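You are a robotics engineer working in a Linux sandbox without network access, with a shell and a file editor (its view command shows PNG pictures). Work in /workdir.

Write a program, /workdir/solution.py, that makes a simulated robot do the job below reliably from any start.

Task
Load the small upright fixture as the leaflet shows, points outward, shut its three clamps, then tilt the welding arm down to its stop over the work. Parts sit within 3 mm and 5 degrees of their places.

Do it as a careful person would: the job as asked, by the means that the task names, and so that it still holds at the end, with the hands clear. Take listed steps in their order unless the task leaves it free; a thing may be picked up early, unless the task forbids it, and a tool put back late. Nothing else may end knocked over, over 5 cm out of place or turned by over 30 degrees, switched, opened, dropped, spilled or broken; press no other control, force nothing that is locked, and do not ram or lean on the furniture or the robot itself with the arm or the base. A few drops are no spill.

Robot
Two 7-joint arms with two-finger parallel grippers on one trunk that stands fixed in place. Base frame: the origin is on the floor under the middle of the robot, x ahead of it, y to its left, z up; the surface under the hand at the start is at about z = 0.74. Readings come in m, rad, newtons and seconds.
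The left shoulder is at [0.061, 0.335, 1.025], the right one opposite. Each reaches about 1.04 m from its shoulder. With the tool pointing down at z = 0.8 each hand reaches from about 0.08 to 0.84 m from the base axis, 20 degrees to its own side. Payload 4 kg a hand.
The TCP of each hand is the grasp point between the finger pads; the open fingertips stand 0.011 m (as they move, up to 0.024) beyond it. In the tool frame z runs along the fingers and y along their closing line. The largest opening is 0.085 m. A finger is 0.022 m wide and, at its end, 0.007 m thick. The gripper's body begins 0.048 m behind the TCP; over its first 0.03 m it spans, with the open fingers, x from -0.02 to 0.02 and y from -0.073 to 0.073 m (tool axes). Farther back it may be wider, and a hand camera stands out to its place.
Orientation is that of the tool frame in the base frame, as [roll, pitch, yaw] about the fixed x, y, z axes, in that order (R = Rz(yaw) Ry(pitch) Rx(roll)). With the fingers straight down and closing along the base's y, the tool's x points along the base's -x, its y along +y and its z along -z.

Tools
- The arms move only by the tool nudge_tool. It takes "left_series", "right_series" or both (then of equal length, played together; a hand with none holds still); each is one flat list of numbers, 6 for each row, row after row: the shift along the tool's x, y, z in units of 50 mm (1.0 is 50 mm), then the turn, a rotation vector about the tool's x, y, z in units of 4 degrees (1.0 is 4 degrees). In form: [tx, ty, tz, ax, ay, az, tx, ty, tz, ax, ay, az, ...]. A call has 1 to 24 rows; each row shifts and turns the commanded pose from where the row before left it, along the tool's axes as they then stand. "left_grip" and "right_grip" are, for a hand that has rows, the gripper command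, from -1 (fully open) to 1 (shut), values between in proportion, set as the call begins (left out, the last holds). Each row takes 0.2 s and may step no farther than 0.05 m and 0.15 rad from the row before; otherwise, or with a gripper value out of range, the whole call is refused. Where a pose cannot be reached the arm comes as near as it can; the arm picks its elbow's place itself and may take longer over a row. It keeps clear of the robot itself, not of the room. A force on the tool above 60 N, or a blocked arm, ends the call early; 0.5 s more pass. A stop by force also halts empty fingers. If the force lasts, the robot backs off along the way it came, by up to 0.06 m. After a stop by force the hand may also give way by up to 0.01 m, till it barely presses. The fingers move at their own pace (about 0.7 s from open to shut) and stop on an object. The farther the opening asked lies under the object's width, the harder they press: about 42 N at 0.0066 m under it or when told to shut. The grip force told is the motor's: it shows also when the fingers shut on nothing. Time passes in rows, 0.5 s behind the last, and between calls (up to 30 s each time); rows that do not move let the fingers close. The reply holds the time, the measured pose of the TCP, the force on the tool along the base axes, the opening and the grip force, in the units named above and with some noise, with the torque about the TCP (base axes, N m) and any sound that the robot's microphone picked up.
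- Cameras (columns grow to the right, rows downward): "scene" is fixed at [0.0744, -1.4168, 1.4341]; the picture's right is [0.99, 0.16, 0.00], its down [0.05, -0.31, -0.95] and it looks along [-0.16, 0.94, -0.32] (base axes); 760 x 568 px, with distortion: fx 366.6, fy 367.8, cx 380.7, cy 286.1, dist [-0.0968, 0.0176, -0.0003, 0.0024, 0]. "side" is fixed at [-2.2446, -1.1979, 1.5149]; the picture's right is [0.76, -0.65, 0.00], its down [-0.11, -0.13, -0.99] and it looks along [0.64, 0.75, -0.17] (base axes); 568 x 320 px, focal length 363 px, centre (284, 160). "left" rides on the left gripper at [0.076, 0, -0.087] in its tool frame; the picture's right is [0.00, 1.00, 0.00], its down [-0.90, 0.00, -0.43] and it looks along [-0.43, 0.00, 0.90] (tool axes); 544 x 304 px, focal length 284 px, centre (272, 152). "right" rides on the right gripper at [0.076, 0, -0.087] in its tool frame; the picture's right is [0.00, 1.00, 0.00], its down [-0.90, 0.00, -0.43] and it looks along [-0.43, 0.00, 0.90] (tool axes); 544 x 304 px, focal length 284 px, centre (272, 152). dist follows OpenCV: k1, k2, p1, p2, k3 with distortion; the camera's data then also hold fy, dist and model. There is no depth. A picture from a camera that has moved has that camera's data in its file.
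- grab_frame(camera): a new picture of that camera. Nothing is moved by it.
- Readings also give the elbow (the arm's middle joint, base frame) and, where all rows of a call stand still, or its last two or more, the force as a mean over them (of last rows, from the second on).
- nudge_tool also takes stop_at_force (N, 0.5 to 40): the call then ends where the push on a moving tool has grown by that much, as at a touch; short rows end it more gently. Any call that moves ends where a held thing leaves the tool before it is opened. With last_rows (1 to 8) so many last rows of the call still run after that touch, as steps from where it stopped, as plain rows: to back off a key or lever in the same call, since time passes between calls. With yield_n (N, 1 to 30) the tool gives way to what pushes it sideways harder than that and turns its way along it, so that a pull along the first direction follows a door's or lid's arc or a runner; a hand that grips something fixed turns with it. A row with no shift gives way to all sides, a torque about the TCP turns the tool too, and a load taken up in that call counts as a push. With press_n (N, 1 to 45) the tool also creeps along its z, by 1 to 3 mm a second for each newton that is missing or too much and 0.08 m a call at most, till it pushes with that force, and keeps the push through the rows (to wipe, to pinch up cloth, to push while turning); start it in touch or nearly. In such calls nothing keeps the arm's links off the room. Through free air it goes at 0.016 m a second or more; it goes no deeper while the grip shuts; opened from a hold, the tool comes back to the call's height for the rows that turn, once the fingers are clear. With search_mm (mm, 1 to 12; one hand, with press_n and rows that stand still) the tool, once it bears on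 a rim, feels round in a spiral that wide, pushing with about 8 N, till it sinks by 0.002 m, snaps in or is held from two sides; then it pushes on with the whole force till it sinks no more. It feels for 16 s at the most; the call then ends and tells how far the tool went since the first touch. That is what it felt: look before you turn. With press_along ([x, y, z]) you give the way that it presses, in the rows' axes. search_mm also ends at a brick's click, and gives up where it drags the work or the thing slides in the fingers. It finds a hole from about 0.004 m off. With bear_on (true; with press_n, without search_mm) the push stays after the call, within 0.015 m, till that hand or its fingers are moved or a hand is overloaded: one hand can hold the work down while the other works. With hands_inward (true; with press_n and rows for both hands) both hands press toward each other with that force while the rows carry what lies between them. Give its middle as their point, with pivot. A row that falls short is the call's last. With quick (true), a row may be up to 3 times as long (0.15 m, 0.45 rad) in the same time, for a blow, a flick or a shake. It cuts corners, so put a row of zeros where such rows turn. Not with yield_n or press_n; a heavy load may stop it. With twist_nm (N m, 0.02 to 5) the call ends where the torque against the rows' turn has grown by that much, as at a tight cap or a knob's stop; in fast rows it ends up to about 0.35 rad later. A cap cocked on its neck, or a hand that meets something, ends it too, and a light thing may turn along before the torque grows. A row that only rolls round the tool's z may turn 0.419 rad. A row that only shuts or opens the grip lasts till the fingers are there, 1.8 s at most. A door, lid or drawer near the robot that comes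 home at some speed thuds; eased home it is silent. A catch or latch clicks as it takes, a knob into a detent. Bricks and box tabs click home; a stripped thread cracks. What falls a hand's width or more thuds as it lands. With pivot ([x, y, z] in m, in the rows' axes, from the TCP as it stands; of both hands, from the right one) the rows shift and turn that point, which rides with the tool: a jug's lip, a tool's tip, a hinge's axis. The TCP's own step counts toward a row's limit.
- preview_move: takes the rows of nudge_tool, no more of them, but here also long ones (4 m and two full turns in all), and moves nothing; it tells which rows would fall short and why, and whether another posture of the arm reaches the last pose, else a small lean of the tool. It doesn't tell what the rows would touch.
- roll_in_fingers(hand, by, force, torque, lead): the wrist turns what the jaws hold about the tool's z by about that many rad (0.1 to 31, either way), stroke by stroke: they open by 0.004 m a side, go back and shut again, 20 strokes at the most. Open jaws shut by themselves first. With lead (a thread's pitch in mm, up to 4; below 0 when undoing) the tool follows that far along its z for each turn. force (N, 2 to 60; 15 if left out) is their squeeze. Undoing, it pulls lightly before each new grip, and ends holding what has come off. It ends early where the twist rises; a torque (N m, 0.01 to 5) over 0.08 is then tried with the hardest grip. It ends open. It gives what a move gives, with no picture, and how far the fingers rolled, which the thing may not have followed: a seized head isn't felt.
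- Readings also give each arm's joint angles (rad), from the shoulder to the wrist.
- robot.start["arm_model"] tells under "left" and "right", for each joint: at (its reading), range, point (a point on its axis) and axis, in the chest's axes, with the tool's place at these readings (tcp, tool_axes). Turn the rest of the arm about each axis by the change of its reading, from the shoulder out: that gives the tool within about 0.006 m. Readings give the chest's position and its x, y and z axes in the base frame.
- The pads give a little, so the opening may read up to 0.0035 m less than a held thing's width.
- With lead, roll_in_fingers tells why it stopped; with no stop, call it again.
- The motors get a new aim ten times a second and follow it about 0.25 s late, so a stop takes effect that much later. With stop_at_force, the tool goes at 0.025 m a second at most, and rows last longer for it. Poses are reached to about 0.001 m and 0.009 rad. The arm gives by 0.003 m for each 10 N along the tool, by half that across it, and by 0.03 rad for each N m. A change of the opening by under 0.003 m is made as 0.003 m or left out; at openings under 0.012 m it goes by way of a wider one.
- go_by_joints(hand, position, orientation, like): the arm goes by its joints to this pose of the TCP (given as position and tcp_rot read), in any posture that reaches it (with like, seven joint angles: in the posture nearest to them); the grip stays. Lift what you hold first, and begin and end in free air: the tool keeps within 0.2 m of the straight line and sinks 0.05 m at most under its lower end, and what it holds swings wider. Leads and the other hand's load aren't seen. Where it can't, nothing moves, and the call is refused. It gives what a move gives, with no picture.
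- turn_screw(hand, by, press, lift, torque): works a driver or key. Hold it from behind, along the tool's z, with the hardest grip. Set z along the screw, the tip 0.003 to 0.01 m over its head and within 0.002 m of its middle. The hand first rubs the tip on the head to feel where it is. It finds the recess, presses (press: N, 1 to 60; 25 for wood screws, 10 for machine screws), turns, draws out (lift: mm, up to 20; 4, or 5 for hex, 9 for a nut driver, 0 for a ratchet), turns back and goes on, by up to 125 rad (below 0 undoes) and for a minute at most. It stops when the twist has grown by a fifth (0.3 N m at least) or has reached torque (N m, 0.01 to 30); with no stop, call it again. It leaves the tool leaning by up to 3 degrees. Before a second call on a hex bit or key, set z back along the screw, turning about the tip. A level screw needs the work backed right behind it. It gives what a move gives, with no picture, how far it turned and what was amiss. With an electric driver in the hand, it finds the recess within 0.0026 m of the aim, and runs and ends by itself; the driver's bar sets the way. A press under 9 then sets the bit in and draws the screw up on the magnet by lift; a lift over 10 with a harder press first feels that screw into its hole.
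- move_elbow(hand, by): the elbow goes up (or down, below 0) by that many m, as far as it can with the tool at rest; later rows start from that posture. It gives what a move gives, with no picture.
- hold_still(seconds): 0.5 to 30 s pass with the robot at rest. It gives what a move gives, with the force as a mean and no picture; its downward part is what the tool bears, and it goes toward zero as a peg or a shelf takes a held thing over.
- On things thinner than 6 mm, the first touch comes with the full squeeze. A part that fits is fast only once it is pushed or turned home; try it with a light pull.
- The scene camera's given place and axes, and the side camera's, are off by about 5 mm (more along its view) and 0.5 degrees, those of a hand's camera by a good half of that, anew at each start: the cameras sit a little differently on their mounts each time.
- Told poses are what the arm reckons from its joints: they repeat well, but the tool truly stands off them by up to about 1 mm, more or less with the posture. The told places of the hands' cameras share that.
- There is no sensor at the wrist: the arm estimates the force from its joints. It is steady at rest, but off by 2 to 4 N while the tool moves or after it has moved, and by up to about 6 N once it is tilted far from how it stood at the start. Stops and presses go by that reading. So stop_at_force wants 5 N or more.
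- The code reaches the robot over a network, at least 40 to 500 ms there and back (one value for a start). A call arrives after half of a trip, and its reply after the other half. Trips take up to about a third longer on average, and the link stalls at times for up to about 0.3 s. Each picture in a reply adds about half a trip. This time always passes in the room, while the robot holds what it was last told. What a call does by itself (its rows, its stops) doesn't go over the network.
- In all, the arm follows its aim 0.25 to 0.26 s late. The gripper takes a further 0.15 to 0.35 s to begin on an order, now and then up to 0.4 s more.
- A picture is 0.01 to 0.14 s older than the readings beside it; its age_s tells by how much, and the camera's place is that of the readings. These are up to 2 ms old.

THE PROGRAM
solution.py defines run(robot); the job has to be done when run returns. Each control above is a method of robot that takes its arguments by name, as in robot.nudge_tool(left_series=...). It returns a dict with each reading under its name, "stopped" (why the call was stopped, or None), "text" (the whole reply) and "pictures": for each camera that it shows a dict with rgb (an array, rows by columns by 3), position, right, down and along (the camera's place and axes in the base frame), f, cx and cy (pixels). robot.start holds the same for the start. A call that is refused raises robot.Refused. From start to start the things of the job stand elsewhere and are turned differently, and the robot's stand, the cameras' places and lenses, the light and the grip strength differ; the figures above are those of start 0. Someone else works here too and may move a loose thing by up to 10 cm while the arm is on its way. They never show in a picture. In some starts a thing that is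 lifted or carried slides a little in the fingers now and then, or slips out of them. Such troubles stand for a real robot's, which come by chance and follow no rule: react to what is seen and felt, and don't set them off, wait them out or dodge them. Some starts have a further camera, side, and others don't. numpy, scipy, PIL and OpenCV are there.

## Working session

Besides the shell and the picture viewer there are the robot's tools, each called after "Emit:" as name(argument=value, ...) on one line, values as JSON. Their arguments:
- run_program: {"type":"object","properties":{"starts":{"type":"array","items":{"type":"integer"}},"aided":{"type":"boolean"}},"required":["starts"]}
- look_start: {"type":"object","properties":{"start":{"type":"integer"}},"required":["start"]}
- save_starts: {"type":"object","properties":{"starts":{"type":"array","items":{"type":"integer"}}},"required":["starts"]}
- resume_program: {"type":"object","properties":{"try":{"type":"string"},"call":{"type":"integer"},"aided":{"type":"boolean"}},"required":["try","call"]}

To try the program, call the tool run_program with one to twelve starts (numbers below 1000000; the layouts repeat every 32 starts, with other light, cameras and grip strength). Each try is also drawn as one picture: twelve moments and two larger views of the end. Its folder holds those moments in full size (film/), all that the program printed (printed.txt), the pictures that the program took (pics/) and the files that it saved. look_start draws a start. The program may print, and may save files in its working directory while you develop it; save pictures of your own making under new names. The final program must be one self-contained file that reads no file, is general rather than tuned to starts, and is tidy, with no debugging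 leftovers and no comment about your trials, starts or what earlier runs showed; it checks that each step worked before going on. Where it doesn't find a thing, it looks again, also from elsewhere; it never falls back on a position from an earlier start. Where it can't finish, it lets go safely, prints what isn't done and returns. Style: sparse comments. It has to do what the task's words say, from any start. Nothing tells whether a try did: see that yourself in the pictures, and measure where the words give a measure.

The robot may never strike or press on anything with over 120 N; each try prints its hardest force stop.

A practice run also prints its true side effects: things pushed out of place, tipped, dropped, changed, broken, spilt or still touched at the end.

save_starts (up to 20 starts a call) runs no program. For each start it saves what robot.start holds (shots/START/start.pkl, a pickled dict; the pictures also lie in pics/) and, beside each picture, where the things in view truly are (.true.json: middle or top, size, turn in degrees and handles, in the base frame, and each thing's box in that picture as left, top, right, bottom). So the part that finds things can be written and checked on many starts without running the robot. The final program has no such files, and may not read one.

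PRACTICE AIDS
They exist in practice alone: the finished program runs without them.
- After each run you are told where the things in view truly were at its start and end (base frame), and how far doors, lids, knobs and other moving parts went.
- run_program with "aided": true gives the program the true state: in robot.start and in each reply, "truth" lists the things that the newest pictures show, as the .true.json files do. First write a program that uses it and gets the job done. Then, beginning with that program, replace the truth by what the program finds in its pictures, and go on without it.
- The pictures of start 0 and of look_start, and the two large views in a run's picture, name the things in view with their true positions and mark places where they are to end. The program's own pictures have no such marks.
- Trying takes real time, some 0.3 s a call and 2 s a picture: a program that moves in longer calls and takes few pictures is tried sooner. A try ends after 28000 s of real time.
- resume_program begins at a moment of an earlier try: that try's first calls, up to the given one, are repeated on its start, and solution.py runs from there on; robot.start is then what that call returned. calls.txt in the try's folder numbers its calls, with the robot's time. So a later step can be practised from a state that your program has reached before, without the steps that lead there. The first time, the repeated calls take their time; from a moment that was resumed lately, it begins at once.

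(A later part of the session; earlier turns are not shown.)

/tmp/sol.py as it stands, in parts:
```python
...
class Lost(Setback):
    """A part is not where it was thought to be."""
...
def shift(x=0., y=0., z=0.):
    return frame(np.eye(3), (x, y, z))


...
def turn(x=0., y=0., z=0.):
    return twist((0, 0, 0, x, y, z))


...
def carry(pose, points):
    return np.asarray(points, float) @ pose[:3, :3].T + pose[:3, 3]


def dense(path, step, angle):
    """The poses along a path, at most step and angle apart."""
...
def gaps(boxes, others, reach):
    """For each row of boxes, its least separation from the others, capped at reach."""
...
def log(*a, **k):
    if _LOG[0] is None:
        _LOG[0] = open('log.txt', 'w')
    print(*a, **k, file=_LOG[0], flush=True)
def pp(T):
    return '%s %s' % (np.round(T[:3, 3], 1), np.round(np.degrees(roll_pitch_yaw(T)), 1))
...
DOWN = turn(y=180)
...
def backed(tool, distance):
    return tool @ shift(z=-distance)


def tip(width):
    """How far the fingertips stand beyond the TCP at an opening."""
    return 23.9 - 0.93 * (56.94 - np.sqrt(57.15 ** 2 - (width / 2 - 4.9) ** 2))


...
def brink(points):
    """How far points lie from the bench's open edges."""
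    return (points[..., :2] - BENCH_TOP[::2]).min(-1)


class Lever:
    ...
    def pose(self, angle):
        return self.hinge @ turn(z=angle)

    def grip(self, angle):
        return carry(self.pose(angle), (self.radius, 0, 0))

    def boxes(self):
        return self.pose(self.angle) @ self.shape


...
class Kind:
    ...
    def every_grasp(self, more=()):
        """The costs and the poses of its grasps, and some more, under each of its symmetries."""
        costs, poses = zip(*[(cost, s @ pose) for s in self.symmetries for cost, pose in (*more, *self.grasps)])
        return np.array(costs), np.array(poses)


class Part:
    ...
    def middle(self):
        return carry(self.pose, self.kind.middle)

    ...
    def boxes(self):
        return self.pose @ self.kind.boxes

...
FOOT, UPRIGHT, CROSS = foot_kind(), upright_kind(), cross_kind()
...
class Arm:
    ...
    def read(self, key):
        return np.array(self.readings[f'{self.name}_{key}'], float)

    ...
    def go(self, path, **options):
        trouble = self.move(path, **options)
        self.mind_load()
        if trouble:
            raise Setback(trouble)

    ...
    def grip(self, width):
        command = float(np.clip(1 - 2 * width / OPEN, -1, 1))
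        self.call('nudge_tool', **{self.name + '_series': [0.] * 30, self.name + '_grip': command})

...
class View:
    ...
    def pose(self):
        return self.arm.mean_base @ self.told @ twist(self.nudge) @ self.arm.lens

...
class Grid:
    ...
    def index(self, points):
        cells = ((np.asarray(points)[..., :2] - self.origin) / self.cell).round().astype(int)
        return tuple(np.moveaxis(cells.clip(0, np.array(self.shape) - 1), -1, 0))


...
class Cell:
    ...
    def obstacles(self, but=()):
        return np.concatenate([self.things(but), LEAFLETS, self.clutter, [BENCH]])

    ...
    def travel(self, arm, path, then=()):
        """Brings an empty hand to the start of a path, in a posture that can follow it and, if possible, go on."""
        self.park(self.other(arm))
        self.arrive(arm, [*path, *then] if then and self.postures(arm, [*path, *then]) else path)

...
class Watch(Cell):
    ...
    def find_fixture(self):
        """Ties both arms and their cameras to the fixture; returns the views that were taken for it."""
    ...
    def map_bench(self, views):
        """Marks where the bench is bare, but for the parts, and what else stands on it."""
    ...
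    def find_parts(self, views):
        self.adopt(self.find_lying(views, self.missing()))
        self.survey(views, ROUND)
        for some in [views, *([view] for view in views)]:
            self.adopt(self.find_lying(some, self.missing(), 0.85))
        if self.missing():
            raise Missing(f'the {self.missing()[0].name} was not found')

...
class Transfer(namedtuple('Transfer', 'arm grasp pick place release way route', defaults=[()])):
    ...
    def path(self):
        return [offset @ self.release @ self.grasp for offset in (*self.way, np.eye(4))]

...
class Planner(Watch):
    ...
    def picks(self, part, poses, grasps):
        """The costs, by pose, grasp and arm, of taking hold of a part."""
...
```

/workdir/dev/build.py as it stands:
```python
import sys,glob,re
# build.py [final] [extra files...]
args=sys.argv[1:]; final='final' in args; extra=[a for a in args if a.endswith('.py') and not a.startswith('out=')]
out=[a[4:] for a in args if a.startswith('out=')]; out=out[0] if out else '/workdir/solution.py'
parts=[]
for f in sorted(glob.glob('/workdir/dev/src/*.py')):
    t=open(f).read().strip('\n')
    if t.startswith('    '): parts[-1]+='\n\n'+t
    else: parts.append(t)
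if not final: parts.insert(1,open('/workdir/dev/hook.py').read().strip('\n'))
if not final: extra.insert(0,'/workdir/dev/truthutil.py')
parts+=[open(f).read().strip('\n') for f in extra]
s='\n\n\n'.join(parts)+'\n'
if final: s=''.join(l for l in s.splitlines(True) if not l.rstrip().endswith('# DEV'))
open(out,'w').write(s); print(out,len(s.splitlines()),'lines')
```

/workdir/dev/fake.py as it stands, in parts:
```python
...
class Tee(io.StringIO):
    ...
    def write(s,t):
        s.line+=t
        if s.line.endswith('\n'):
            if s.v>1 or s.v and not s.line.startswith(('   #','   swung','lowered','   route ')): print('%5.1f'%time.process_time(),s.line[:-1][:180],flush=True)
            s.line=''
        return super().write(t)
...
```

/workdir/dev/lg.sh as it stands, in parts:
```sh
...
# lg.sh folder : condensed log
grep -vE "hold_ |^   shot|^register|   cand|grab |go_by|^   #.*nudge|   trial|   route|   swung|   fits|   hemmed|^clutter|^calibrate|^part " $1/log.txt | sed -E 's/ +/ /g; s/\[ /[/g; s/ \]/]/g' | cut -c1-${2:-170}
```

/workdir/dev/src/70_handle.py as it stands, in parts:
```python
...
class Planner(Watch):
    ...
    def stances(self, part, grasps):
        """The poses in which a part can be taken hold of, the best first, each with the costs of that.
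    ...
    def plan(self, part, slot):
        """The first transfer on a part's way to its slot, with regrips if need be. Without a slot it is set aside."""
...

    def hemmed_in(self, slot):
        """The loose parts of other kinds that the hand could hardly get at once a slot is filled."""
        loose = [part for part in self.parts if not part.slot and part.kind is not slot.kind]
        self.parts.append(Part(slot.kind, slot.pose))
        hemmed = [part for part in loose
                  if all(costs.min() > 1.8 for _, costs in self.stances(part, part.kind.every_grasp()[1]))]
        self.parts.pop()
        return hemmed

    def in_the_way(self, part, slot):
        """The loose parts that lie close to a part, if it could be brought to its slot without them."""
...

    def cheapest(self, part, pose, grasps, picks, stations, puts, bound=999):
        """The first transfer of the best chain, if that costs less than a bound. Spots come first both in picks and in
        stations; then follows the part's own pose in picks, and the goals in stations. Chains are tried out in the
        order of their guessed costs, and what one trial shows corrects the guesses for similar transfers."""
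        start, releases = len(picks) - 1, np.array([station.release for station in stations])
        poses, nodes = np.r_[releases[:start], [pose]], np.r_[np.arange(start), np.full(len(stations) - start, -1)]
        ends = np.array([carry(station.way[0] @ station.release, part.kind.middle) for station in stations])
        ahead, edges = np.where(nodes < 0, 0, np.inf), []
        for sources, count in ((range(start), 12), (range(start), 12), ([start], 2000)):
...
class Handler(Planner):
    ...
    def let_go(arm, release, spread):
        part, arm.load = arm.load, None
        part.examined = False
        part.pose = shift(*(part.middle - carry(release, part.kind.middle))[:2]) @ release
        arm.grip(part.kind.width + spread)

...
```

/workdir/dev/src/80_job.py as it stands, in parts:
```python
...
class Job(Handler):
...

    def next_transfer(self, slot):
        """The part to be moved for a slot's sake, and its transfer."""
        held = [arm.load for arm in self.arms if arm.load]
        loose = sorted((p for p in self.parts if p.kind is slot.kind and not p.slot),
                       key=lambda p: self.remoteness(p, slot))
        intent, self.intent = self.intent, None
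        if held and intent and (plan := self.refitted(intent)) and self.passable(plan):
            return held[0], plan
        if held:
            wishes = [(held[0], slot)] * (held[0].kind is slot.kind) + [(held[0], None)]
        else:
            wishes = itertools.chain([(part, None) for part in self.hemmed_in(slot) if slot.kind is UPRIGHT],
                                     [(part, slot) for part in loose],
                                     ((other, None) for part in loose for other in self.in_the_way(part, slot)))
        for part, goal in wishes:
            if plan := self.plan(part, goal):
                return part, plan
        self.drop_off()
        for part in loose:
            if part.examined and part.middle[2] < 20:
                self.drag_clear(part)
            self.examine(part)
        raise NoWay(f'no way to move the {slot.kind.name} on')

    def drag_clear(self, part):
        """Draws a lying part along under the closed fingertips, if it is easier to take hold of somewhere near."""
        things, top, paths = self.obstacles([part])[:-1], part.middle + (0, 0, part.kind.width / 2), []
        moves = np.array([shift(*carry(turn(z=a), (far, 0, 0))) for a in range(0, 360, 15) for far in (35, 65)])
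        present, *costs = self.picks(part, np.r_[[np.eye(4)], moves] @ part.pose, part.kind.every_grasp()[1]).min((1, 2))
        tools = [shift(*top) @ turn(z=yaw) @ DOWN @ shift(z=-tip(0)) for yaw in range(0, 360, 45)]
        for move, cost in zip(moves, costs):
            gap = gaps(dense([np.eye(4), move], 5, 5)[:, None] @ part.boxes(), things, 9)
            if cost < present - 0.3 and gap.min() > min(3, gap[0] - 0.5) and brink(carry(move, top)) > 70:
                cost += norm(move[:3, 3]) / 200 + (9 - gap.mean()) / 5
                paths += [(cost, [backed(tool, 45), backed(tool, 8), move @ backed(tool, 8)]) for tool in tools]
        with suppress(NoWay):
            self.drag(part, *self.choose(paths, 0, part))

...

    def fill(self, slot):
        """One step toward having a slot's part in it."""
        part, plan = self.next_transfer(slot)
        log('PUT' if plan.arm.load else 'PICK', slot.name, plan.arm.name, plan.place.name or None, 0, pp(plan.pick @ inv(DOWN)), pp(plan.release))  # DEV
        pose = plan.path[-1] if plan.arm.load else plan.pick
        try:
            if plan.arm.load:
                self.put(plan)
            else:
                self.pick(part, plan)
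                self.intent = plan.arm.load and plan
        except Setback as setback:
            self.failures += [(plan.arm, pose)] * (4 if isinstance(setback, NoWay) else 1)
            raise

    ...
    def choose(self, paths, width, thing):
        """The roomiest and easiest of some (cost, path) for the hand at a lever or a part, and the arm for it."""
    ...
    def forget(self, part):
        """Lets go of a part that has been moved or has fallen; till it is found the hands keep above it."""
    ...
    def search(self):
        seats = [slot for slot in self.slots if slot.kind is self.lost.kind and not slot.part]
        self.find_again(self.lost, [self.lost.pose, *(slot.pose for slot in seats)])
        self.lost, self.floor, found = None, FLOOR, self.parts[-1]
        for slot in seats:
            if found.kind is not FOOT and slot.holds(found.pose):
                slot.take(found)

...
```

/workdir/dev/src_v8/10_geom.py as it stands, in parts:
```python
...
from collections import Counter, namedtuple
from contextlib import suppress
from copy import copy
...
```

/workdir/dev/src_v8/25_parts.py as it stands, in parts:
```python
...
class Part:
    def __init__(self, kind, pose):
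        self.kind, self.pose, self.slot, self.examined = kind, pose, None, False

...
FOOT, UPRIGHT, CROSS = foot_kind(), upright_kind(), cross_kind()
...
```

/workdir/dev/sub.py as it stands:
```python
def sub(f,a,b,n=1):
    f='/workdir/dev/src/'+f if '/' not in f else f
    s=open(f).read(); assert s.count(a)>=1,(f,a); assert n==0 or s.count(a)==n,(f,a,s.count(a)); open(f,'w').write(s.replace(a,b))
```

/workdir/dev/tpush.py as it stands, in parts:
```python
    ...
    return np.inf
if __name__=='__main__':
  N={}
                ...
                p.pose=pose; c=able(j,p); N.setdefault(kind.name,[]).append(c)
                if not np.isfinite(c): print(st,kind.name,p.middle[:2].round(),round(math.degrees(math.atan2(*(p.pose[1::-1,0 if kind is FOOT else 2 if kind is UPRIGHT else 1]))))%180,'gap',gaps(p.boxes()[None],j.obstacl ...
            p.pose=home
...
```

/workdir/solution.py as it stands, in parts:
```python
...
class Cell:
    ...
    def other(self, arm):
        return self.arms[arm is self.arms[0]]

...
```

```bash
cd /workdir; for s in 88 93; do echo == $s; sed -n '/^SCENARIO \[/,/^SCENARIO GAP/p' runs/034_start$s/log.txt | grep -vE "^   shot|^register|   trial|   route|   fits|searched|hold_|swung" | sed -E 's/ +/ /g' | cut -c1-175 | tail -22;  grep -E "^PICK.*upright" runs/034_start$s/log.txt | sed -E 's/ +/ /g'| cut -c1-140; done
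```

```text
== 88
SCENARIO [ 1.08 27.68 0. ] [-103. 226.2 12.5] [-98.9 90. -96.2] [-100.5 299.3 12.5] [18.5 90. 15.3]
 #23 t=89 cpu=10 nudge {'right_series': 24} -> [-129.2 89.5 208. ] [ 0.1 0. 179.6] w=85.3 F=[ 0.1 -0.1 0.4] 
 #24 t=92 cpu=10 nudge {'right_series': 11} -> [-83.9 230.1 93.6] [ 0.1 0. 179.6] w=85.3 F=[-0.2 0.6 -0.5] 
 #25 t=96 cpu=10 nudge {'right_series': 9, 'stop_at_force': 16} -> [-10.7 229.5 93.4] [ -0. 0. 179.6] w=85.3 F=[-0.1 0.1 -0.3] 
 #26 t=99 cpu=10 nudge {'right_series': 5, 'right_grip': 1.0} -> [-10.7 229.7 93.7] [ -0. 0. 179.6] w=0.0 F=[-0.1 0. -0.2] 
 #27 t=102 cpu=10 nudge {'right_series': 8, 'stop_at_force': 10} -> [-10.1 230.1 56.8] [ 0.1 0. 179.6] w=0.0 F=[ 0.1 -0.8 2. ] 
 #28 t=104 cpu=10 nudge {'right_series': 9, 'stop_at_force': 7} -> [-10.2 230.4 49.6] [ -0. 0. 179.6] w=0.0 F=[ 1.3 -0.1 2.6] stopped in row 9 (right hand): the force on the t
 #29 t=106 cpu=10 nudge {'right_series': 8, 'stop_at_force': 30} -> [-10. 258.7 47.8] [ -0. 0.2 179.6] w=0.0 F=[ 0.3 -0.5 2.6] 
 #30 t=110 cpu=10 nudge {'right_series': 11} -> [-10.4 259.3 92.2] [ -0. 0. 179.6] w=0.0 F=[ 1.2 -0. 0.3] 
 #31 t=112 cpu=10 nudge {'right_series': 5, 'right_grip': 0.08235294117647063} -> [-10.4 259.4 92.2] [ -0. 0. 179.6] w=38.9 F=[ 1.1 -0. 0.3] 
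 #32 t=118 cpu=11 nudge {'right_series': 24} -> [ -9.9 260. 140.3] [ 1.8 -2.2 -36. ] w=38.9 F=[0. 0.4 0.9] 
 #33 t=122 cpu=11 nudge {'right_series': 18} -> [-125. 258.5 267.3] [ 0. -3.9 -0.1] w=38.9 F=[ 0.7 0.1 -1.2] 
 #34 t=125 cpu=11 nudge {'right_series': 5, 'right_grip': -1.0} -> [-124.8 258.4 267.4] [ 0. -3.9 -0.1] w=84.8 F=[ 0.7 0.1 -1.4] 
 #36 grab right
 cand upright [-101.1 299.4 12.5] [73.9 90. 71.5] [(0.93, 0.62), (0.99, 0.74), (0.96, 0.68), (0.95, 0.7), (0.88, 0.72), (0.95, 0.74), (0.97, 0.63), (0.96, 0.77)] 60
 cand upright [-103.4 226.1 12.5] [-58.4 90. -55.3] [(1.0, 0.81), (0.94, 0.78), (0.94, 0.86), (0.94, 0.76), (0.95, 0.85), (0.88, 0.79), (0.96, 0.81), (0.96, 0.69)] 74
part upright [-103.4 226.1 12.5] [-58.4 90. -55.3] ERR [-0.6 1.1 0.5 0.1 90. ]
SCENARIO GAP [30.510981416675087]
PICK right upright left None 0 [ 12.5 232.4 28.5] [-0. 28. 3.1] [-20. 228. 0.] [ -0. -0. -90.]
PICK right upright left right upright 0 [-19.6 223. 161.6] [-0. -0. 90.] [ -0.9 -75.9 34.8] [ -0. -0. 180.]
PICK right upright left right upright 0 [-20.6 217.1 161.6] [ 0. 0.1 91.7] [ -0.9 -75.9 34.8] [ -0. -0. 180.]
PICK left upright left None 0 [ 15.4 292.9 28.5] [ 0. 28. -3.2] [ 44. 276. 0.] [ -0. -0. -60.]
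PICK left upright left left upright 0 [ 40.6 281.3 161.6] [ -0. -0. -60.] [-0.9 75.9 34.8] [-0. -0. 0.]
== 93
 #22 t=69 cpu=12 go_by {'hand': 'right'} -> [ -53.2 -320.4 480.3] [-14.5 -0.2 51.6] w=85.3 F=[ 2.49 -1.11 -1.2 ] 
 #23 t=71 cpu=12 go_by {'hand': 'right'} -> [-160.8 -399.5 558.6] [-17.5 -11.3 24.8] w=85.3 F=[-1.1 1.21 -1.1 ] 
 #24 t=73 cpu=12 go_by {'hand': 'right'} -> [-249.2 -502. 537.3] [ -5.1 -14.2 -6.5] w=85.3 F=[-0. -0.4 0.5] 
 #25 t=76 cpu=12 go_by {'hand': 'right'} -> [-303.8 -578.7 460.4] [ 0.3 0.1 -35.2] w=85.3 F=[ 0.1 -0.6 0.1] 
 #26 t=81 cpu=12 nudge {'left_series': 24} -> [-27.6 217.6 94.3] [ 0. 0.3 -45. ] w=85.3 F=[-0.9 1.3 -1. ] 
 #27 t=82 cpu=12 nudge {'left_series': 1} -> [-27.6 217.6 94.2] [ 0. 0.1 -44.9] w=85.3 F=[ 0.1 1.3 -1.2] 
 #28 t=85 cpu=12 nudge {'left_series': 5, 'left_grip': 1.0} -> [-27.5 217.5 94.4] [ 0. 0.1 -44.9] w=0.0 F=[-0.1 1.2 -1. ] 
 #29 t=87 cpu=12 nudge {'left_series': 8, 'stop_at_force': 10} -> [-26.6 218.4 56.9] [ 0. 0.2 -44.9] w=0.0 F=[ 1.2 -1.7 0.4] 
 #30 t=90 cpu=12 nudge {'left_series': 9, 'stop_at_force': 7} -> [-26.8 218.6 48.5] [ 0. 0.1 -44.9] w=0.0 F=[ 2.2 -1.3 0.9] stopped in row 9 (left hand): the force on the tool
 #31 t=94 cpu=12 nudge {'left_series': 15, 'stop_at_force': 30} -> [-16. 269.9 48.4] [ -0.1 -0.1 -44.9] w=0.0 F=[-2.5 -5.09 6.41] 
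 #32 t=96 cpu=12 nudge {'left_series': 11} -> [-16.1 269.3 93.6] [ 0. 0.1 -44.9] w=0.0 F=[ 0.2 -0.6 -1. ] 
 #33 t=99 cpu=12 nudge {'left_series': 5, 'left_grip': 0.08235294117647063} -> [-16.3 269.4 93.6] [ 0.2 -0.3 -44.9] w=38.9 F=[ 0.7 -1. -0.5] 
 #34 t=105 cpu=13 nudge {'left_series': 24} -> [-57.3 269. 267.2] [ 0.7 1.4 -156.6] w=38.9 F=[ 2.5 -1.7 -1.3] 
 #35 t=110 cpu=13 nudge {'left_series': 24} -> [-114.4 270.2 267.6] [-2.7 -2.4 46.2] w=38.9 F=[-0.2 -3.4 -0.9] 
 #36 t=113 cpu=13 nudge {'left_series': 8} -> [-131.3 270.1 267.2] [-0.1 -4.1 0.1] w=38.9 F=[-0.5 -2. -1.9] 
 #37 t=115 cpu=13 nudge {'left_series': 5, 'left_grip': -1.0} -> [-131.4 270.1 267.2] [-0.1 -4.1 0.2] w=84.8 F=[-0.3 -2. -1.9] 
 #39 grab left
 cand upright [-100.8 300.6 12.5] [38.9 90. 46.4] [(1.0, 0.96), (0.95, 0.78), (0.94, 0.85), (0.95, 0.81), (0.95, 0.87), (0.94, 0.9), (0.96, 0.96), (0.97, 0.71)] 46
 cand upright [-112.1 234.3 12.5] [-73.4 90. -65.6] [(0.99, 0.88), (0.94, 0.8), (0.94, 0.86), (0.94, 0.77), (0.95, 0.87), (0.94, 0.9), (0.96, 0.83), (0.96, 0.76)] 75
 cand upright [-126.8 159.1 12.5] [ -90. 0. -154.4] [(0.62, 0.38), (0.63, 0.43), (0.61, 0.36), (0.62, 0.41), (0.57, 0.4), (0.62, 0.4), (0.62, 0.37), (0.63, 0.41)] 79
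part upright [-112.1 234.3 12.5] [-73.4 90. -65.6] ERR [-1. -0.1 0.5 -0.1 90. ]
SCENARIO GAP [37.625837428369294]
PICK right upright left None 0 [ -2. 249.5 28.2] [ 0. -15. -172.1] [-20. 228. 0.] [ -0. -0. -120.]
PICK right upright left right upright 0 [-24.6 219.9 161.1] [ -0. -12. 60.] [ -0.9 -75.9 34.8] [ -0. -0. 180.]
PICK left upright left None 0 [ 14.9 315.3 28.4] [-0. 27.9 7.5] [-20. 276. 0.] [-0. -0. 30.]
PICK left upright left left upright 0 [-25. 273. 161.6] [-0. -0. 30.] [-0.9 75.9 34.8] [-0. -0. 0.]
PICK left upright left left upright 0 [-45.9 255.6 159.7] [ 0.2 -23.7 21.4] [-0.9 75.9 34.8] [-0. -0. 0.]
```

```bash
cd /workdir; python - <<'E'
import sys,re; sys.path.insert(0,'dev')
from sub import sub
f='/workdir/dev/src/80_job.py'; s=open(f).read()
a=s.index('    def drag_clear'); b=s.index('    def fill(self')
s=s[:a]+'''    def shoves(self, part):
        """The costs and the paths of pushes with the closed fingertips that make a lying part easier to grasp."""
        things, grasps = self.obstacles([part])[:-1], part.kind.every_grasp()[1]
        x, y, _ = min(part.pose[:3, :3].T, key=lambda axis: abs(axis[2]))
        present = self.picks(part, part.pose[None], grasps).min()
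        for quarter, far in itertools.product((0, 90, 180, 270), (30, 55, 80)):
            ahead = shift(*part.middle[:2]) @ turn(z=math.degrees(math.atan2(y, x)) + quarter)
            move, rear = shift(*far * ahead[:3, 0]), carry(inv(ahead) @ part.pose, part.kind.solids[-1])[:, 0].min()
            cost = self.picks(part, move @ part.pose[None], grasps).min()
            gap = gaps(dense([np.eye(4), move], 5, 5)[:, None] @ part.boxes(), things, 9)
            if cost < present - 0.3 and gap.min() > min(3, gap[0] - 1) and brink(carry(move, part.middle)) > 70:
                for yaw in (0, 90, 180, 270):
                    tool = ahead @ shift(rear - 10, 0, 8 + tip(0)) @ turn(z=yaw) @ DOWN
                    start = shift(*-10 * ahead[:3, 0]) @ tool
                    yield cost + far / 200 + (yaw % 180 == 0) / 5, [backed(start, 45), start, tool, move @ tool]

    def shove(self, part, arm, path):
        self.travel(arm, path)
        arm.grip(0)
        arm.go(path[1:2], step=4, touch=10)
        arm.move(path[3:], step=4, touch=12)
        part.pose = shift(*(arm.tool - path[2])[:2, 3]) @ part.pose
        clear = path[1] @ inv(path[2]) @ arm.tool
        arm.go([clear, backed(clear, 45)], step=5, touch=20)
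        raise Lost(part, 'had to be pushed clear')

'''+s[b:]
open(f,'w').write(s)
sub('80_job.py','''            if part.examined and part.middle[2] < 20:
                self.drag_clear(part)
''','''            if part.examined and part.middle[2] < 20:
                with suppress(NoWay):
                    self.shove(part, *self.choose(self.shoves(part), 0, part))
''')
E
cat > dev/scen.py <<'E'


_work = Job.work
def _scenario(self):
    views = self.find_fixture()
    self.find_parts(views)
    self.map_bench(views)
    for _ in range(3):
        a, b = sorted((p for p in self.parts if p.kind is UPRIGHT), key=lambda p: p.middle[1])
        gap = gaps(a.boxes()[None], b.boxes(), 99)[0]
        log('SCENARIO', gap, pp(a.pose), pp(b.pose))
        if gap < 9:
            break
        axis = b.pose[:3, 2] * np.sign(b.pose[0, 2])
        ahead = shift(*b.middle[:2]) @ turn(z=math.degrees(math.atan2(axis[1], axis[0])) - 90)
        far = carry(inv(ahead), a.middle)[0] - 25 - 5
        tools = [ahead @ shift(-22.5, 0, 8 + tip(0)) @ turn(z=yaw) @ DOWN for yaw in (90, 270)]
        back, move = shift(*-10 * ahead[:3, 0]), shift(*far * ahead[:3, 0])
        try:
            self.shove(b, *self.choose([(0, [backed(back @ t, 45), back @ t, t, move @ t]) for t in tools], 0, b))
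        except Lost as lost:
            self.forget(lost.part)
        self.search()
    log('SCENARIO END')
    self.find_fixture = lambda: []
    self.map_bench = lambda views: None
    _work(self)
Job.work = _scenario
E
python dev/build.py out=/tmp/sol.py; export NOBUILD=1 OMP_NUM_THREADS=1 OPENBLAS_NUM_THREADS=1
python - <<'E'
s=open('/workdir/dev/tpush.py').read()
s=s.replace("if __name__=='__main__':","def shovable(j,p):\n    try: arm,path=j.choose(j.shoves(p),0,p)\n    except NoWay: return '-'\n    return arm.name,(path[3]-path[2])[:2,3].round()\nif __name__=='__main__':")
s=s.replace(",50).round(),flush=True)",",50).round(),shovable(j,p),flush=True)")
open('/workdir/dev/tpush.py','w').write(s)
E
(timeout 560 python -W ignore dev/tpush.py 20 22 23 24 25 2 > /tmp/p1.txt 2>&1 & timeout 560 python -W ignore dev/tpush.py 20 26 28 29 30 31 18 > /tmp/p2.txt 2>&1; wait); cat /tmp/p1.txt /tmp/p2.txt | sed 's/array//' | paste - - | column -t -s$'\t'
```

```text
/tmp/sol.py 2481 linesbash: column: command not found
```

```bash
cd /workdir; cat /tmp/p1.txt /tmp/p2.txt | sed 's/array//' | paste - - ; python dev/build.py; cat dev/scen.py >> solution.py
```

```text
22 upright [ 64. 246.] 1 gap [6.] ('left', ([30.,  1.]))	22 upright [ 63. 247.] 1 gap [4.] ('left', ([30.,  1.]))
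23 upright [ 24. 240.] 0 gap [5.] ('right', ([-80.,   0.]))	24 upright [-56. 256.] 3 gap [6.] ('left', ([-30.,  -2.]))
24 upright [-49. 256.] 3 gap [5.] ('left', ([-30.,  -2.]))	24 upright [-15. 340.] 177 gap [8.] ('left', ([-55.,   3.]))
24 upright [ -7. 339.] 177 gap [9.] ('left', ([-80.,   4.]))	24 upright [-12. 340.] 177 gap [9.] ('left', ([-55.,   3.]))
25 upright [  7. 253.] 7 gap [12.] ('left', ([55.,  7.]))	25 upright [ 36. 254.] 7 gap [15.] ('left', ([30.,  4.]))
25 upright [ 44. 262.] 7 gap [8.] ('left', ([30.,  4.]))	25 upright [ 47. 260.] 8 gap [16.] ('left', ([-54.,  -8.]))
2 upright [ 19. 238.] 175 gap [13.] ('left', ([55., -5.]))	2 upright [ 25. 241.] 175 gap [10.] ('right', ([55., -5.]))
2 upright [ 40. 236.] 175 gap [13.] ('left', ([30., -3.]))	2 upright [-44. 346.] 171 gap [5.] ('right', ([-30.,   5.]))
2 upright [ 47. 247.] 171 gap [6.] ('right', ([-30.,   5.]))	2 upright [ 55. 251.] 171 gap [10.] ('right', ([-54.,   9.]))
{'foot': (200, 0), 'upright': (200, 18), 'cross tube': (100, 0)}	26 foot [-87.  -2.] 58 gap [6.] -
28 upright [-37. 285.] 169 gap [10.] ('right', ([29., -6.]))	28 upright [-36. 279.] 169 gap [15.] ('right', ([29., -6.]))
29 upright [-61. 265.] 1 gap [10.] ('right', ([80.,  1.]))	29 upright [-68. 268.] 1 gap [7.] ('right', ([80.,  1.]))
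29 upright [ 15. 261.] 8 gap [5.] -	30 upright [-53. 269.] 170 gap [4.] ('right', ([ 54., -10.]))
30 upright [-96. 271.] 177 gap [4.] ('right', ([80., -4.]))	30 upright [-26. 345.] 177 gap [10.] ('left', ([-55.,   3.]))
30 upright [-50. 270.] 177 gap [6.] ('right', ([80., -4.]))	31 cross tube [-61.  44.] 91 gap [4.] -
31 cross tube [-60.  41.] 91 gap [3.] -	18 upright [ 57. 271.] 14 gap [10.] ('left', ([53., 13.]))
{'foot': (240, 1), 'upright': (240, 10), 'cross tube': (120, 2)}	
/workdir/solution.py 2481 lines
```

Emit:
run_program(starts=[88,89,94], aided=true)

```text
start 88: the program ran to its end; ended at 1489 s after 738 calls; force stops 0; side effects: none; picture: runs/035_start88/film.png
truly, at the start (base frame, m): spigot foot middle [0.381, -0.236, 0.751], turned 162.0 degrees; pointed upright middle [0.424, 0.235, 0.752], turned -87.0 degrees; spigot foot middle [0.608, -0.174, 0.751], turned 77.0 degrees; pointed upright middle [0.426, 0.299, 0.752], turned -93.0 degrees; short cross tube middle [0.333, 0.111, 0.75], turned 90.0 degrees; left fixture clamp lever middle [0.395, 0.139, 0.892], turned to 98.0 degrees (shut 0.0, open 98.0); left fixture clamp plunger middle [0.436, 0.123, 0.892], slid to 0.0121 (shut -0.001, open 0.014); right fixture clamp lever middle [0.395, -0.129, 0.892], turned to 98.0 degrees (shut 0.0, open 98.0); right fixture clamp plunger middle [0.436, -0.113, 0.892], slid to 0.0121 (shut -0.001, open 0.014); welding arm middle [0.559, 0.013, 0.932], turned to 0.0 degrees (shut 0.0, open 50.0); middle fixture clamp lever middle [0.376, 0.005, 0.862], turned to 98.0 degrees (shut 0.0, open 98.0); middle fixture clamp plunger middle [0.392, 0.005, 0.822], slid to 0.0121 (shut -0.001, open 0.014); clamp bridge middle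 [0.415, 0.388, 0.748], turned -90.0 degrees; star nut middle [0.535, 0.38, 0.751], turned -90.0 degrees; clamp bridge middle [0.415, 0.445, 0.748], turned -90.0 degrees; star nut middle [0.535, 0.445, 0.751], turned -90.0 degrees
truly, at the end (base frame, m): spigot foot middle [0.435, -0.07, 0.781], turned 180.0 degrees; pointed upright middle [0.424, 0.234, 0.752], turned -88.0 degrees; spigot foot middle [0.435, 0.08, 0.781], turned 0.0 degrees; pointed upright middle [0.424, 0.262, 0.752], turned -91.0 degrees; short cross tube middle [0.607, 0.233, 0.75], turned -150.0 degrees
truly, parts that move: left fixture clamp lever turns from 0 (shut) to 98 (open) degrees: 98 at the start, 98 to 98 on the way, 98 at the end; left fixture clamp plunger slides from -1 (shut) to 14 (open) mm: 12.1 at the start, 12.1 to 12.1 on the way, 12.1 at the end; right fixture clamp lever turns from 0 (shut) to 98 (open) degrees: 98 at the start, 98 to 98 on the way, 98 at the end; right fixture clamp plunger slides from -1 (shut) to 14 (open) mm: 12.1 at the start, 12.1 to 12.1 on the way, 12.1 at the end; welding arm turns from 0 (shut) to 50 (open) degrees: 0 at the start, 0 to 0 on the way, 0 at the end; middle fixture clamp lever turns from 0 (shut) to 98 (open) degrees: 98 at the start, 98 to 98 on the way, 98 at the end; middle fixture clamp plunger slides from -1 (shut) to 14 (open) mm: 12.1 at the start, 12.1 to 12.1 on the way, 12.1 at the end
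Not done: load the right upright, load the left upright, load the cross tube, check the loaded parts, shut the left clamp, shut the right clamp, shut the middle clamp, check the clamped parts, tilt the welding arm.

start 89: the program ran to its end; ended at 1060 s after 415 calls; force stops 0; side effects: none; picture: runs/035_start89/film.png
truly, at the start (base frame, m): spigot foot middle [0.668, -0.155, 0.751], turned 129.0 degrees; pointed upright middle [0.62, 0.277, 0.752], turned -83.0 degrees; spigot foot middle [0.436, 0.003, 0.751], turned -25.0 degrees; pointed upright middle [0.542, 0.347, 0.752], turned -82.0 degrees; short cross tube middle [0.436, 0.175, 0.75], turned -119.0 degrees; right fixture clamp lever middle [0.495, -0.079, 0.892], turned to 98.0 degrees (shut 0.0, open 98.0); right fixture clamp plunger middle [0.536, -0.063, 0.892], slid to 0.0121 (shut -0.001, open 0.014); left fixture clamp lever middle [0.495, 0.189, 0.892], turned to 98.0 degrees (shut 0.0, open 98.0); left fixture clamp plunger middle [0.536, 0.173, 0.892], slid to 0.0121 (shut -0.001, open 0.014); middle fixture clamp lever middle [0.476, 0.055, 0.862], turned to 98.0 degrees (shut 0.0, open 98.0); middle fixture clamp plunger middle [0.492, 0.055, 0.822], slid to 0.0121 (shut -0.001, open 0.014); welding arm middle [0.659, 0.063, 0.932], turned to 0.0 degrees (shut 0.0, open 50.0)
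truly, at the end (base frame, m): spigot foot middle [0.535, 0.13, 0.781], turned 90.0 degrees; pointed upright middle [0.534, -0.02, 0.869], turned 91.0 degrees; spigot foot middle [0.535, -0.02, 0.781], turned -90.0 degrees; pointed upright middle [0.534, 0.13, 0.869], turned -90.0 degrees; short cross tube middle [0.532, 0.055, 0.82], turned -90.0 degrees
truly, parts that move: right fixture clamp lever turns from 0 (shut) to 98 (open) degrees: 98 at the start, -0 to 98 on the way, -0 at the end; right fixture clamp plunger slides from -1 (shut) to 14 (open) mm: 12.1 at the start, 0 to 12.1 on the way, 0 at the end; left fixture clamp lever turns from 0 (shut) to 98 (open) degrees: 98 at the start, -0 to 98 on the way, -0 at the end; left fixture clamp plunger slides from -1 (shut) to 14 (open) mm: 12.1 at the start, 0 to 12.1 on the way, 0 at the end; middle fixture clamp lever turns from 0 (shut) to 98 (open) degrees: 98 at the start, -0 to 98 on the way, -0 at the end; middle fixture clamp plunger slides from -1 (shut) to 14 (open) mm: 12.1 at the start, 0 to 12.1 on the way, 0 at the end; welding arm turns from 0 (shut) to 50 (open) degrees: 0 at the start, 0 to 50 on the way, 50 at the end
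The fixture is loaded and clamped, the welding arm is down.

start 94: the program ran to its end; ended at 1124 s after 478 calls; force stops 0; side effects: none; picture: runs/035_start94/film.png
truly, at the start (base frame, m): spigot foot middle [0.407, -0.271, 0.751], turned -19.0 degrees; pointed upright middle [0.387, 0.183, 0.752], turned -100.0 degrees; spigot foot middle [0.339, -0.129, 0.751], turned 25.0 degrees; pointed upright middle [0.411, 0.26, 0.752], turned -93.0 degrees; short cross tube middle [0.342, 0.068, 0.75], turned -56.0 degrees; left fixture clamp lever middle [0.395, 0.089, 0.892], turned to 98.0 degrees (shut 0.0, open 98.0); left fixture clamp plunger middle [0.436, 0.073, 0.892], slid to 0.0121 (shut -0.001, open 0.014); right fixture clamp plunger middle [0.436, -0.163, 0.892], slid to 0.0121 (shut -0.001, open 0.014); right fixture clamp lever middle [0.395, -0.179, 0.892], turned to 98.0 degrees (shut 0.0, open 98.0); welding arm middle [0.559, -0.037, 0.932], turned to 0.0 degrees (shut 0.0, open 50.0); middle fixture clamp lever middle [0.376, -0.045, 0.862], turned to 98.0 degrees (shut 0.0, open 98.0); middle fixture clamp plunger middle [0.392, -0.045, 0.822], slid to 0.0121 (shut -0.001, open 0.014); clamp bridge middle [0.415, 0.338, 0.748], turned -90.0 degrees; leaflet middle [0.782, -0.043, 1.013], turned -90.0 degrees; star nut middle [0.535, 0.33, 0.751], turned -90.0 degrees; clamp bridge middle [0.415, 0.395, 0.748], turned -90.0 degrees
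truly, at the end (base frame, m): spigot foot middle [0.435, 0.03, 0.781], turned 0.0 degrees; pointed upright middle [0.434, -0.12, 0.868], turned 91.0 degrees; spigot foot middle [0.435, -0.12, 0.781], turned 0.0 degrees; pointed upright middle [0.435, 0.03, 0.869], turned -90.0 degrees; short cross tube middle [0.432, -0.045, 0.82], turned -90.0 degrees
truly, parts that move: left fixture clamp lever turns from 0 (shut) to 98 (open) degrees: 98 at the start, -0 to 98 on the way, -0 at the end; left fixture clamp plunger slides from -1 (shut) to 14 (open) mm: 12.1 at the start, 0 to 12.1 on the way, 0 at the end; right fixture clamp plunger slides from -1 (shut) to 14 (open) mm: 12.1 at the start, 0 to 12.1 on the way, 0 at the end; right fixture clamp lever turns from 0 (shut) to 98 (open) degrees: 98 at the start, -0 to 98 on the way, -0 at the end; welding arm turns from 0 (shut) to 50 (open) degrees: 0 at the start, 0 to 50 on the way, 50 at the end; middle fixture clamp lever turns from 0 (shut) to 98 (open) degrees: 98 at the start, -0 to 98 on the way, -0 at the end; middle fixture clamp plunger slides from -1 (shut) to 14 (open) mm: 12.1 at the start, 0 to 12.1 on the way, 0 at the end
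load the right upright: the upright had to be pushed clear
The fixture is loaded and clamped, the welding arm is down.
```

```bash
cd /workdir; grep -E "^SCENARIO" runs/035_start*/log.txt | sed -E 's/ +/ /g' | cut -c1-150; grep -E "^(PICK|PUT|SETBACK)" runs/035_start88/log.txt | sed -E 's/ +/ /g' | cut -c1-130 | sed -n 5,18p; sed -n '/^PUT left foot/,$p' runs/035_start88/log.txt | grep -E "^(locate|PICK)" | sed -E 's/ +/ /g' | cut -c1-200 | sed -n 1,12p
```

```text
runs/035_start88/log.txt:SCENARIO 31.453002826665294 [-103.1 226.3 12.5] [-85.4 90. -82.7] [-100.4 299.3 12.5] [44.5 90. 41.3]
runs/035_start88/log.txt:SCENARIO -2.94988799473073 [-103.1 226.3 12.5] [-85.4 90. -82.7] [-103.7 259. 11.7] [-62.6 89.3 -63.7]
runs/035_start88/log.txt:SCENARIO END
runs/035_start89/log.txt:SCENARIO 54.559753324543834 [ -7.2 210.7 12.3] [-26.6 89.9 -19.5] [-84.3 280.9 12.3] [24.3 89.9 31.7]
runs/035_start89/log.txt:SCENARIO -2.3155665636881047 [ -7.2 210.7 12.3] [-26.6 89.9 -19.5] [-81.4 232.6 11.1] [-71.3 89.3 -67.1]
runs/035_start89/log.txt:SCENARIO END
runs/035_start94/log.txt:SCENARIO 43.66356789165498 [-138.6 244.7 12.2] [68.9 90. 58.9] [-115.5 310.3 12.4] [40.8 90. 37.4]
runs/035_start94/log.txt:SCENARIO 4.856610472473875 [-138.6 244.7 12.2] [68.9 90. 58.9] [-118.9 272.2 11.1] [49.8 89.2 39.6]
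runs/035_start94/log.txt:SCENARIO END
PUT left foot right left foot 0 [ 171.6 -187.2 48.4] [ -0. -27. 77.3] [ 0. 75.2 29.8] [-0. -0. 0.]
PUT left foot right None 0 [-71.9 75.4 83.1] [ -0.1 -17.7 0.2] [-36. 324. 0.] [-0. -0. 30.]
PICK left foot right left foot 0 [-45.5 319.6 31.5] [ 0. 45. -150.] [ 0. 75.2 29.8] [-0. -0. 0.]
PUT left foot right left foot 0 [-45.5 319.6 31.5] [ 0. 45. -150.] [ 0. 75.2 29.8] [-0. -0. 0.]
PICK right upright right None 0 [-101.8 139. 28.7] [-0. 22. 89.9] [172. 228. 10.] [ -0. -0. -60.]
PUT right upright right None 0 [-101.8 139. 28.7] [-0. 22. 89.9] [172. 228. 10.] [ -0. -0. -60.]
PICK right upright left None 0 [170.8 227.1 27.7] [ -0. 8. -150.] [172. 228. 10.] [ -0. -0. -60.]
PUT right upright left None 0 [170.8 227.1 27.7] [ -0. 8. -150.] [172. 228. 10.] [ -0. -0. -60.]
PICK right upright left None 0 [172.3 228.1 26.4] [-0. -0. 30.] [172. 228. 10.] [ -0. -0. -60.]
PUT right upright left None 0 [172.3 228.1 26.4] [-0. -0. 30.] [172. 228. 10.] [ -0. -0. -60.]
PICK right upright left None 0 [172.8 227.9 26.4] [-0. -0. 30.] [172. 228. 10.] [ -0. -0. -60.]
PUT right upright left None 0 [172.8 227.9 26.4] [-0. -0. 30.] [172. 228. 10.] [ -0. -0. -60.]
PICK right upright left None 0 [173.2 228.1 26.4] [-0. -0. 30.] [172. 228. 10.] [ -0. -0. -60.]
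PUT right upright left None 0 [173.2 228.1 26.4] [-0. -0. 30.] [172. 228. 10.] [ -0. -0. -60.]
PICK left foot right left foot 0 [-45.5 319.6 31.5] [ 0. 45. -150.] [ 0. 75.2 29.8] [-0. -0. 0.]
locate foot [ 1.58 1.08 0.07 0.02 -0.04 -0.2 ] 0.89 72 [27, 27, 28, 27, 27, 28, 27, 24, 27, 28, 27] 0.13 [-34.9 327. 0.1] [ 0. -0. 29.8] ERR [ 1.1 1. 0.1 -0.2 0. ]
locate foot [-0.33 -0.25 0.07 0.03 -0.03 0.04] 0.88 56 [20, 21, 18, 15, 13, 13, 8, 8, 6, -1, -1] 0 [-35. 326.6 0.1] [ 0. -0.1 29.8] ERR [ 1. 0.6 0.1 -0.2 0. ]
locate foot [-0.49 1.42 0.29 -0.09 -0.43 0.09] 0.78 77 [21, -14, -16, -5, 0, 5, 7, 19, 9, -2, -11] 0 [ 0.2 75.8 30.1] [-0.1 -0.4 0.1] ERR [0.1 0.8 0.1 0.1 0. ]
PICK right upright right None 0 [-101.8 139. 28.7] [-0. 22. 89.9] [172. 228. 10.] [ -0. -0. -60.]
locate cross tube [ 0. 1.17 -0.01 -0.01 -0. 0.15] 0.84 41 [14, 14, 13, 14, 13, 14, 13, 12, 10, 10, -17] 0.13 [-101.9 104.9 9.9] [ -0. 0. -180.] ERR [ 0.1 -1.1 -0.1 0. 0. ]
locate cross tube [ 0.15 -0.28 -0.01 -0. 0. 0.02] 1.0 26 [13, 13, 9, 9, 12, 10, 10, 12, 9, 7, 9] 0 [-102. 105.2 9.9] [ -0. 0. -179.9] ERR [-0. -0.8 -0.1 0.1 0. ]
PICK right upright left None 0 [170.8 227.1 27.7] [ -0. 8. -150.] [172. 228. 10.] [ -0. -0. -60.]
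locate cross tube [-2.07 -0.41 -0.03 0.03 -0. 0. ] 0.98 35 [16, 16, 16, 16, 16, 17, 15, 17, 10, 15, 16] 0.14 [172.3 230.4 10. ] [ 0. -0. -60.] ERR [ 0.3 0.4 -0. 0. 0. ]
locate cross tube [ 0.44 -0.44 -0.01 0.01 -0.01 0.09] 0.95 26 [11, 11, 11, 12, 8, 12, 11, 12, 11, 10, 8] 0 [172.1 229.8 10. ] [ 0. -0. -59.9] ERR [ 0.1 -0.2 -0. 0.1 0. ]
PICK right upright left None 0 [172.3 228.1 26.4] [-0. -0. 30.] [172. 228. 10.] [ -0. -0. -60.]
locate cross tube [0.95 0.13 0. 0.03 0. 0.18] 0.98 44 [20, 20, 21, 20, 19, 21, 20, 11, 20, 19, 11] 0.14 [172.9 227.4 10. ] [ 0. 0. -59.8] ERR [-0.1 0.4 0. 0.2 0. ]
```

```bash
cd /workdir; python - <<'E'
import sys,re; sys.path.insert(0,'dev')
from sub import sub
f='/workdir/dev/src/70_handle.py'; s=open(f).read()
a=s.index('    def hemmed_in'); b=s.index('    def cheapest(self')
s=s[:a]+'''    @contextmanager
    def supposing(self, parts):
        real, self.parts = self.parts, parts
        try:
            yield
        finally:
            self.parts = real

    def hemmed_in(self, part, slot):
        """Whether the hand could hardly get at a part once a slot is filled."""
        with self.supposing([*self.parts, Part(slot.kind, slot.pose)]):
            return all(costs.min() > 1.8 for _, costs in self.stances(part, part.kind.every_grasp()[1]))

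    def hinders(self, other, part, slot):
        """Whether a part could be brought to its slot if another did not lie close to it."""
        with self.supposing([p for p in self.parts if p is not other]):
            return other is not part and gaps(other.boxes()[None], part.boxes(), 60)[0] < 50 and self.plan(part, slot)

'''+s[b:]
open(f,'w').write(s)
sub('80_job.py','''        if held:
            wishes = [(held[0], slot)] * (held[0].kind is slot.kind) + [(held[0], None)]
        else:
            wishes = itertools.chain([(part, None) for part in self.hemmed_in(slot) if slot.kind is UPRIGHT],
                                     [(part, slot) for part in loose],
                                     ((other, None) for part in loose for other in self.in_the_way(part, slot)))
        for part, goal in wishes:
''','''        for part, goal in self.wishes(slot, loose, held):
''')
sub('80_job.py','''    def next_transfer(self, slot):''','''    def wishes(self, slot, loose, held):
        """The parts to move for a slot's sake, the most urgent first, each with the slot or, to set it aside, None."""
        if held:
            yield from [(held[0], slot)] * (held[0].kind is slot.kind) + [(held[0], None)]
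            return
        spare = [part for part in self.parts if not part.slot and part.times_set_down < 2]
        if slot.kind is UPRIGHT:
            yield from ((part, None) for part in spare if part.kind is CROSS and self.hemmed_in(part, slot))
        yield from ((part, slot) for part in loose)
        yield from ((other, None) for other in spare if any(self.hinders(other, part, slot) for part in loose))

    def next_transfer(self, slot):''')
sub('25_parts.py',"self.kind, self.pose, self.slot, self.examined = kind, pose, None, False","self.kind, self.pose, self.slot, self.examined, self.times_set_down = kind, pose, None, False, 0")
sub('70_handle.py',"        part.examined = False\n","        part.examined, part.times_set_down = False, part.times_set_down + 1\n")
E
grep -n "suppress" dev/src/10_geom.py; sed -i 's/^from contextlib import suppress/from contextlib import contextmanager, suppress/' dev/src/10_geom.py; grep -B22 "^PUT left foot right None" runs/035_start88/log.txt | grep -E "^hold|nudge" | sed -E 's/ +/ /g' | cut -c1-170; python dev/build.py; cat dev/scen.py >> solution.py; grep -n "" runs/035_start88/calls.txt | sed -n 1,3p; grep -B3 "SCENARIO END" runs/035_start88/log.txt | cut -c1-100;  grep -B12 "^PICK right upright" runs/035_start88/log.txt | grep "#" | head -3 | cut -c1-100
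```

```text
10:from contextlib import suppress
 #114 t=313 cpu=45 nudge {'right_series': 24} -> [ -13.4 -239.6 84.6] [ -0.3 -17.6 0.3] w=18.4 F=[ 1.2 -1.3 -0.7] LOAD [ 0.7 -0.7 -0.1 0.1 10. ] 
 #115 t=314 cpu=45 nudge {'right_series': 1} -> [ -13.4 -239.7 84.3] [ -0.1 -17.6 0.3] w=18.4 F=[ 1.7 -1. -0.3] LOAD [ 0.6 -0.8 -0.4 0.2 10. ] 
 #116 t=325 cpu=45 nudge {'right_series': 24, 'stop_at_force': 16} -> [-112.9 -42.5 84.1] [ -0.1 -17.5 0.3] w=18.4 F=[ 0.3 -0.3 -2.2] LOAD [ 1.2 -0.6 0.4 0.2 10. ] 
 #117 t=333 cpu=45 nudge {'right_series': 19, 'stop_at_force': 16} -> [-71. 74.9 83. ] [ -0.1 -17.5 0.3] w=18.4 F=[ 0.4 0.5 -2.1] LOAD [ 1.1 -1.2 0.3 0.2 10. ] 
hold [ 0.1 -0.08 -1.02] [-0.04 -4.01 0.04] ERR [ 0.6 -0.7 0.3 0.2 10. ]
/workdir/solution.py 2485 lines
1:1 6.2 s go_by_joints
2:2 10.8 s go_by_joints
3:3 15.5 s go_by_joints
register [-0.68  0.62  0.66  0.03 -0.14 -0.07] 137 0.96 [(0.95, 0.4), (0.96, 0.4)]
locate upright [ 1.67 -1.    0.13  0.1   0.16  0.7 ] 0.9 138 [56, 56, 52, 48, 25, 47, 46, 33, 43, 32
SCENARIO -2.94988799473073 [-103.1  226.3   12.5] [-85.4  90.  -82.7] [-103.7  259.    11.7] [-62.6 
SCENARIO END
```

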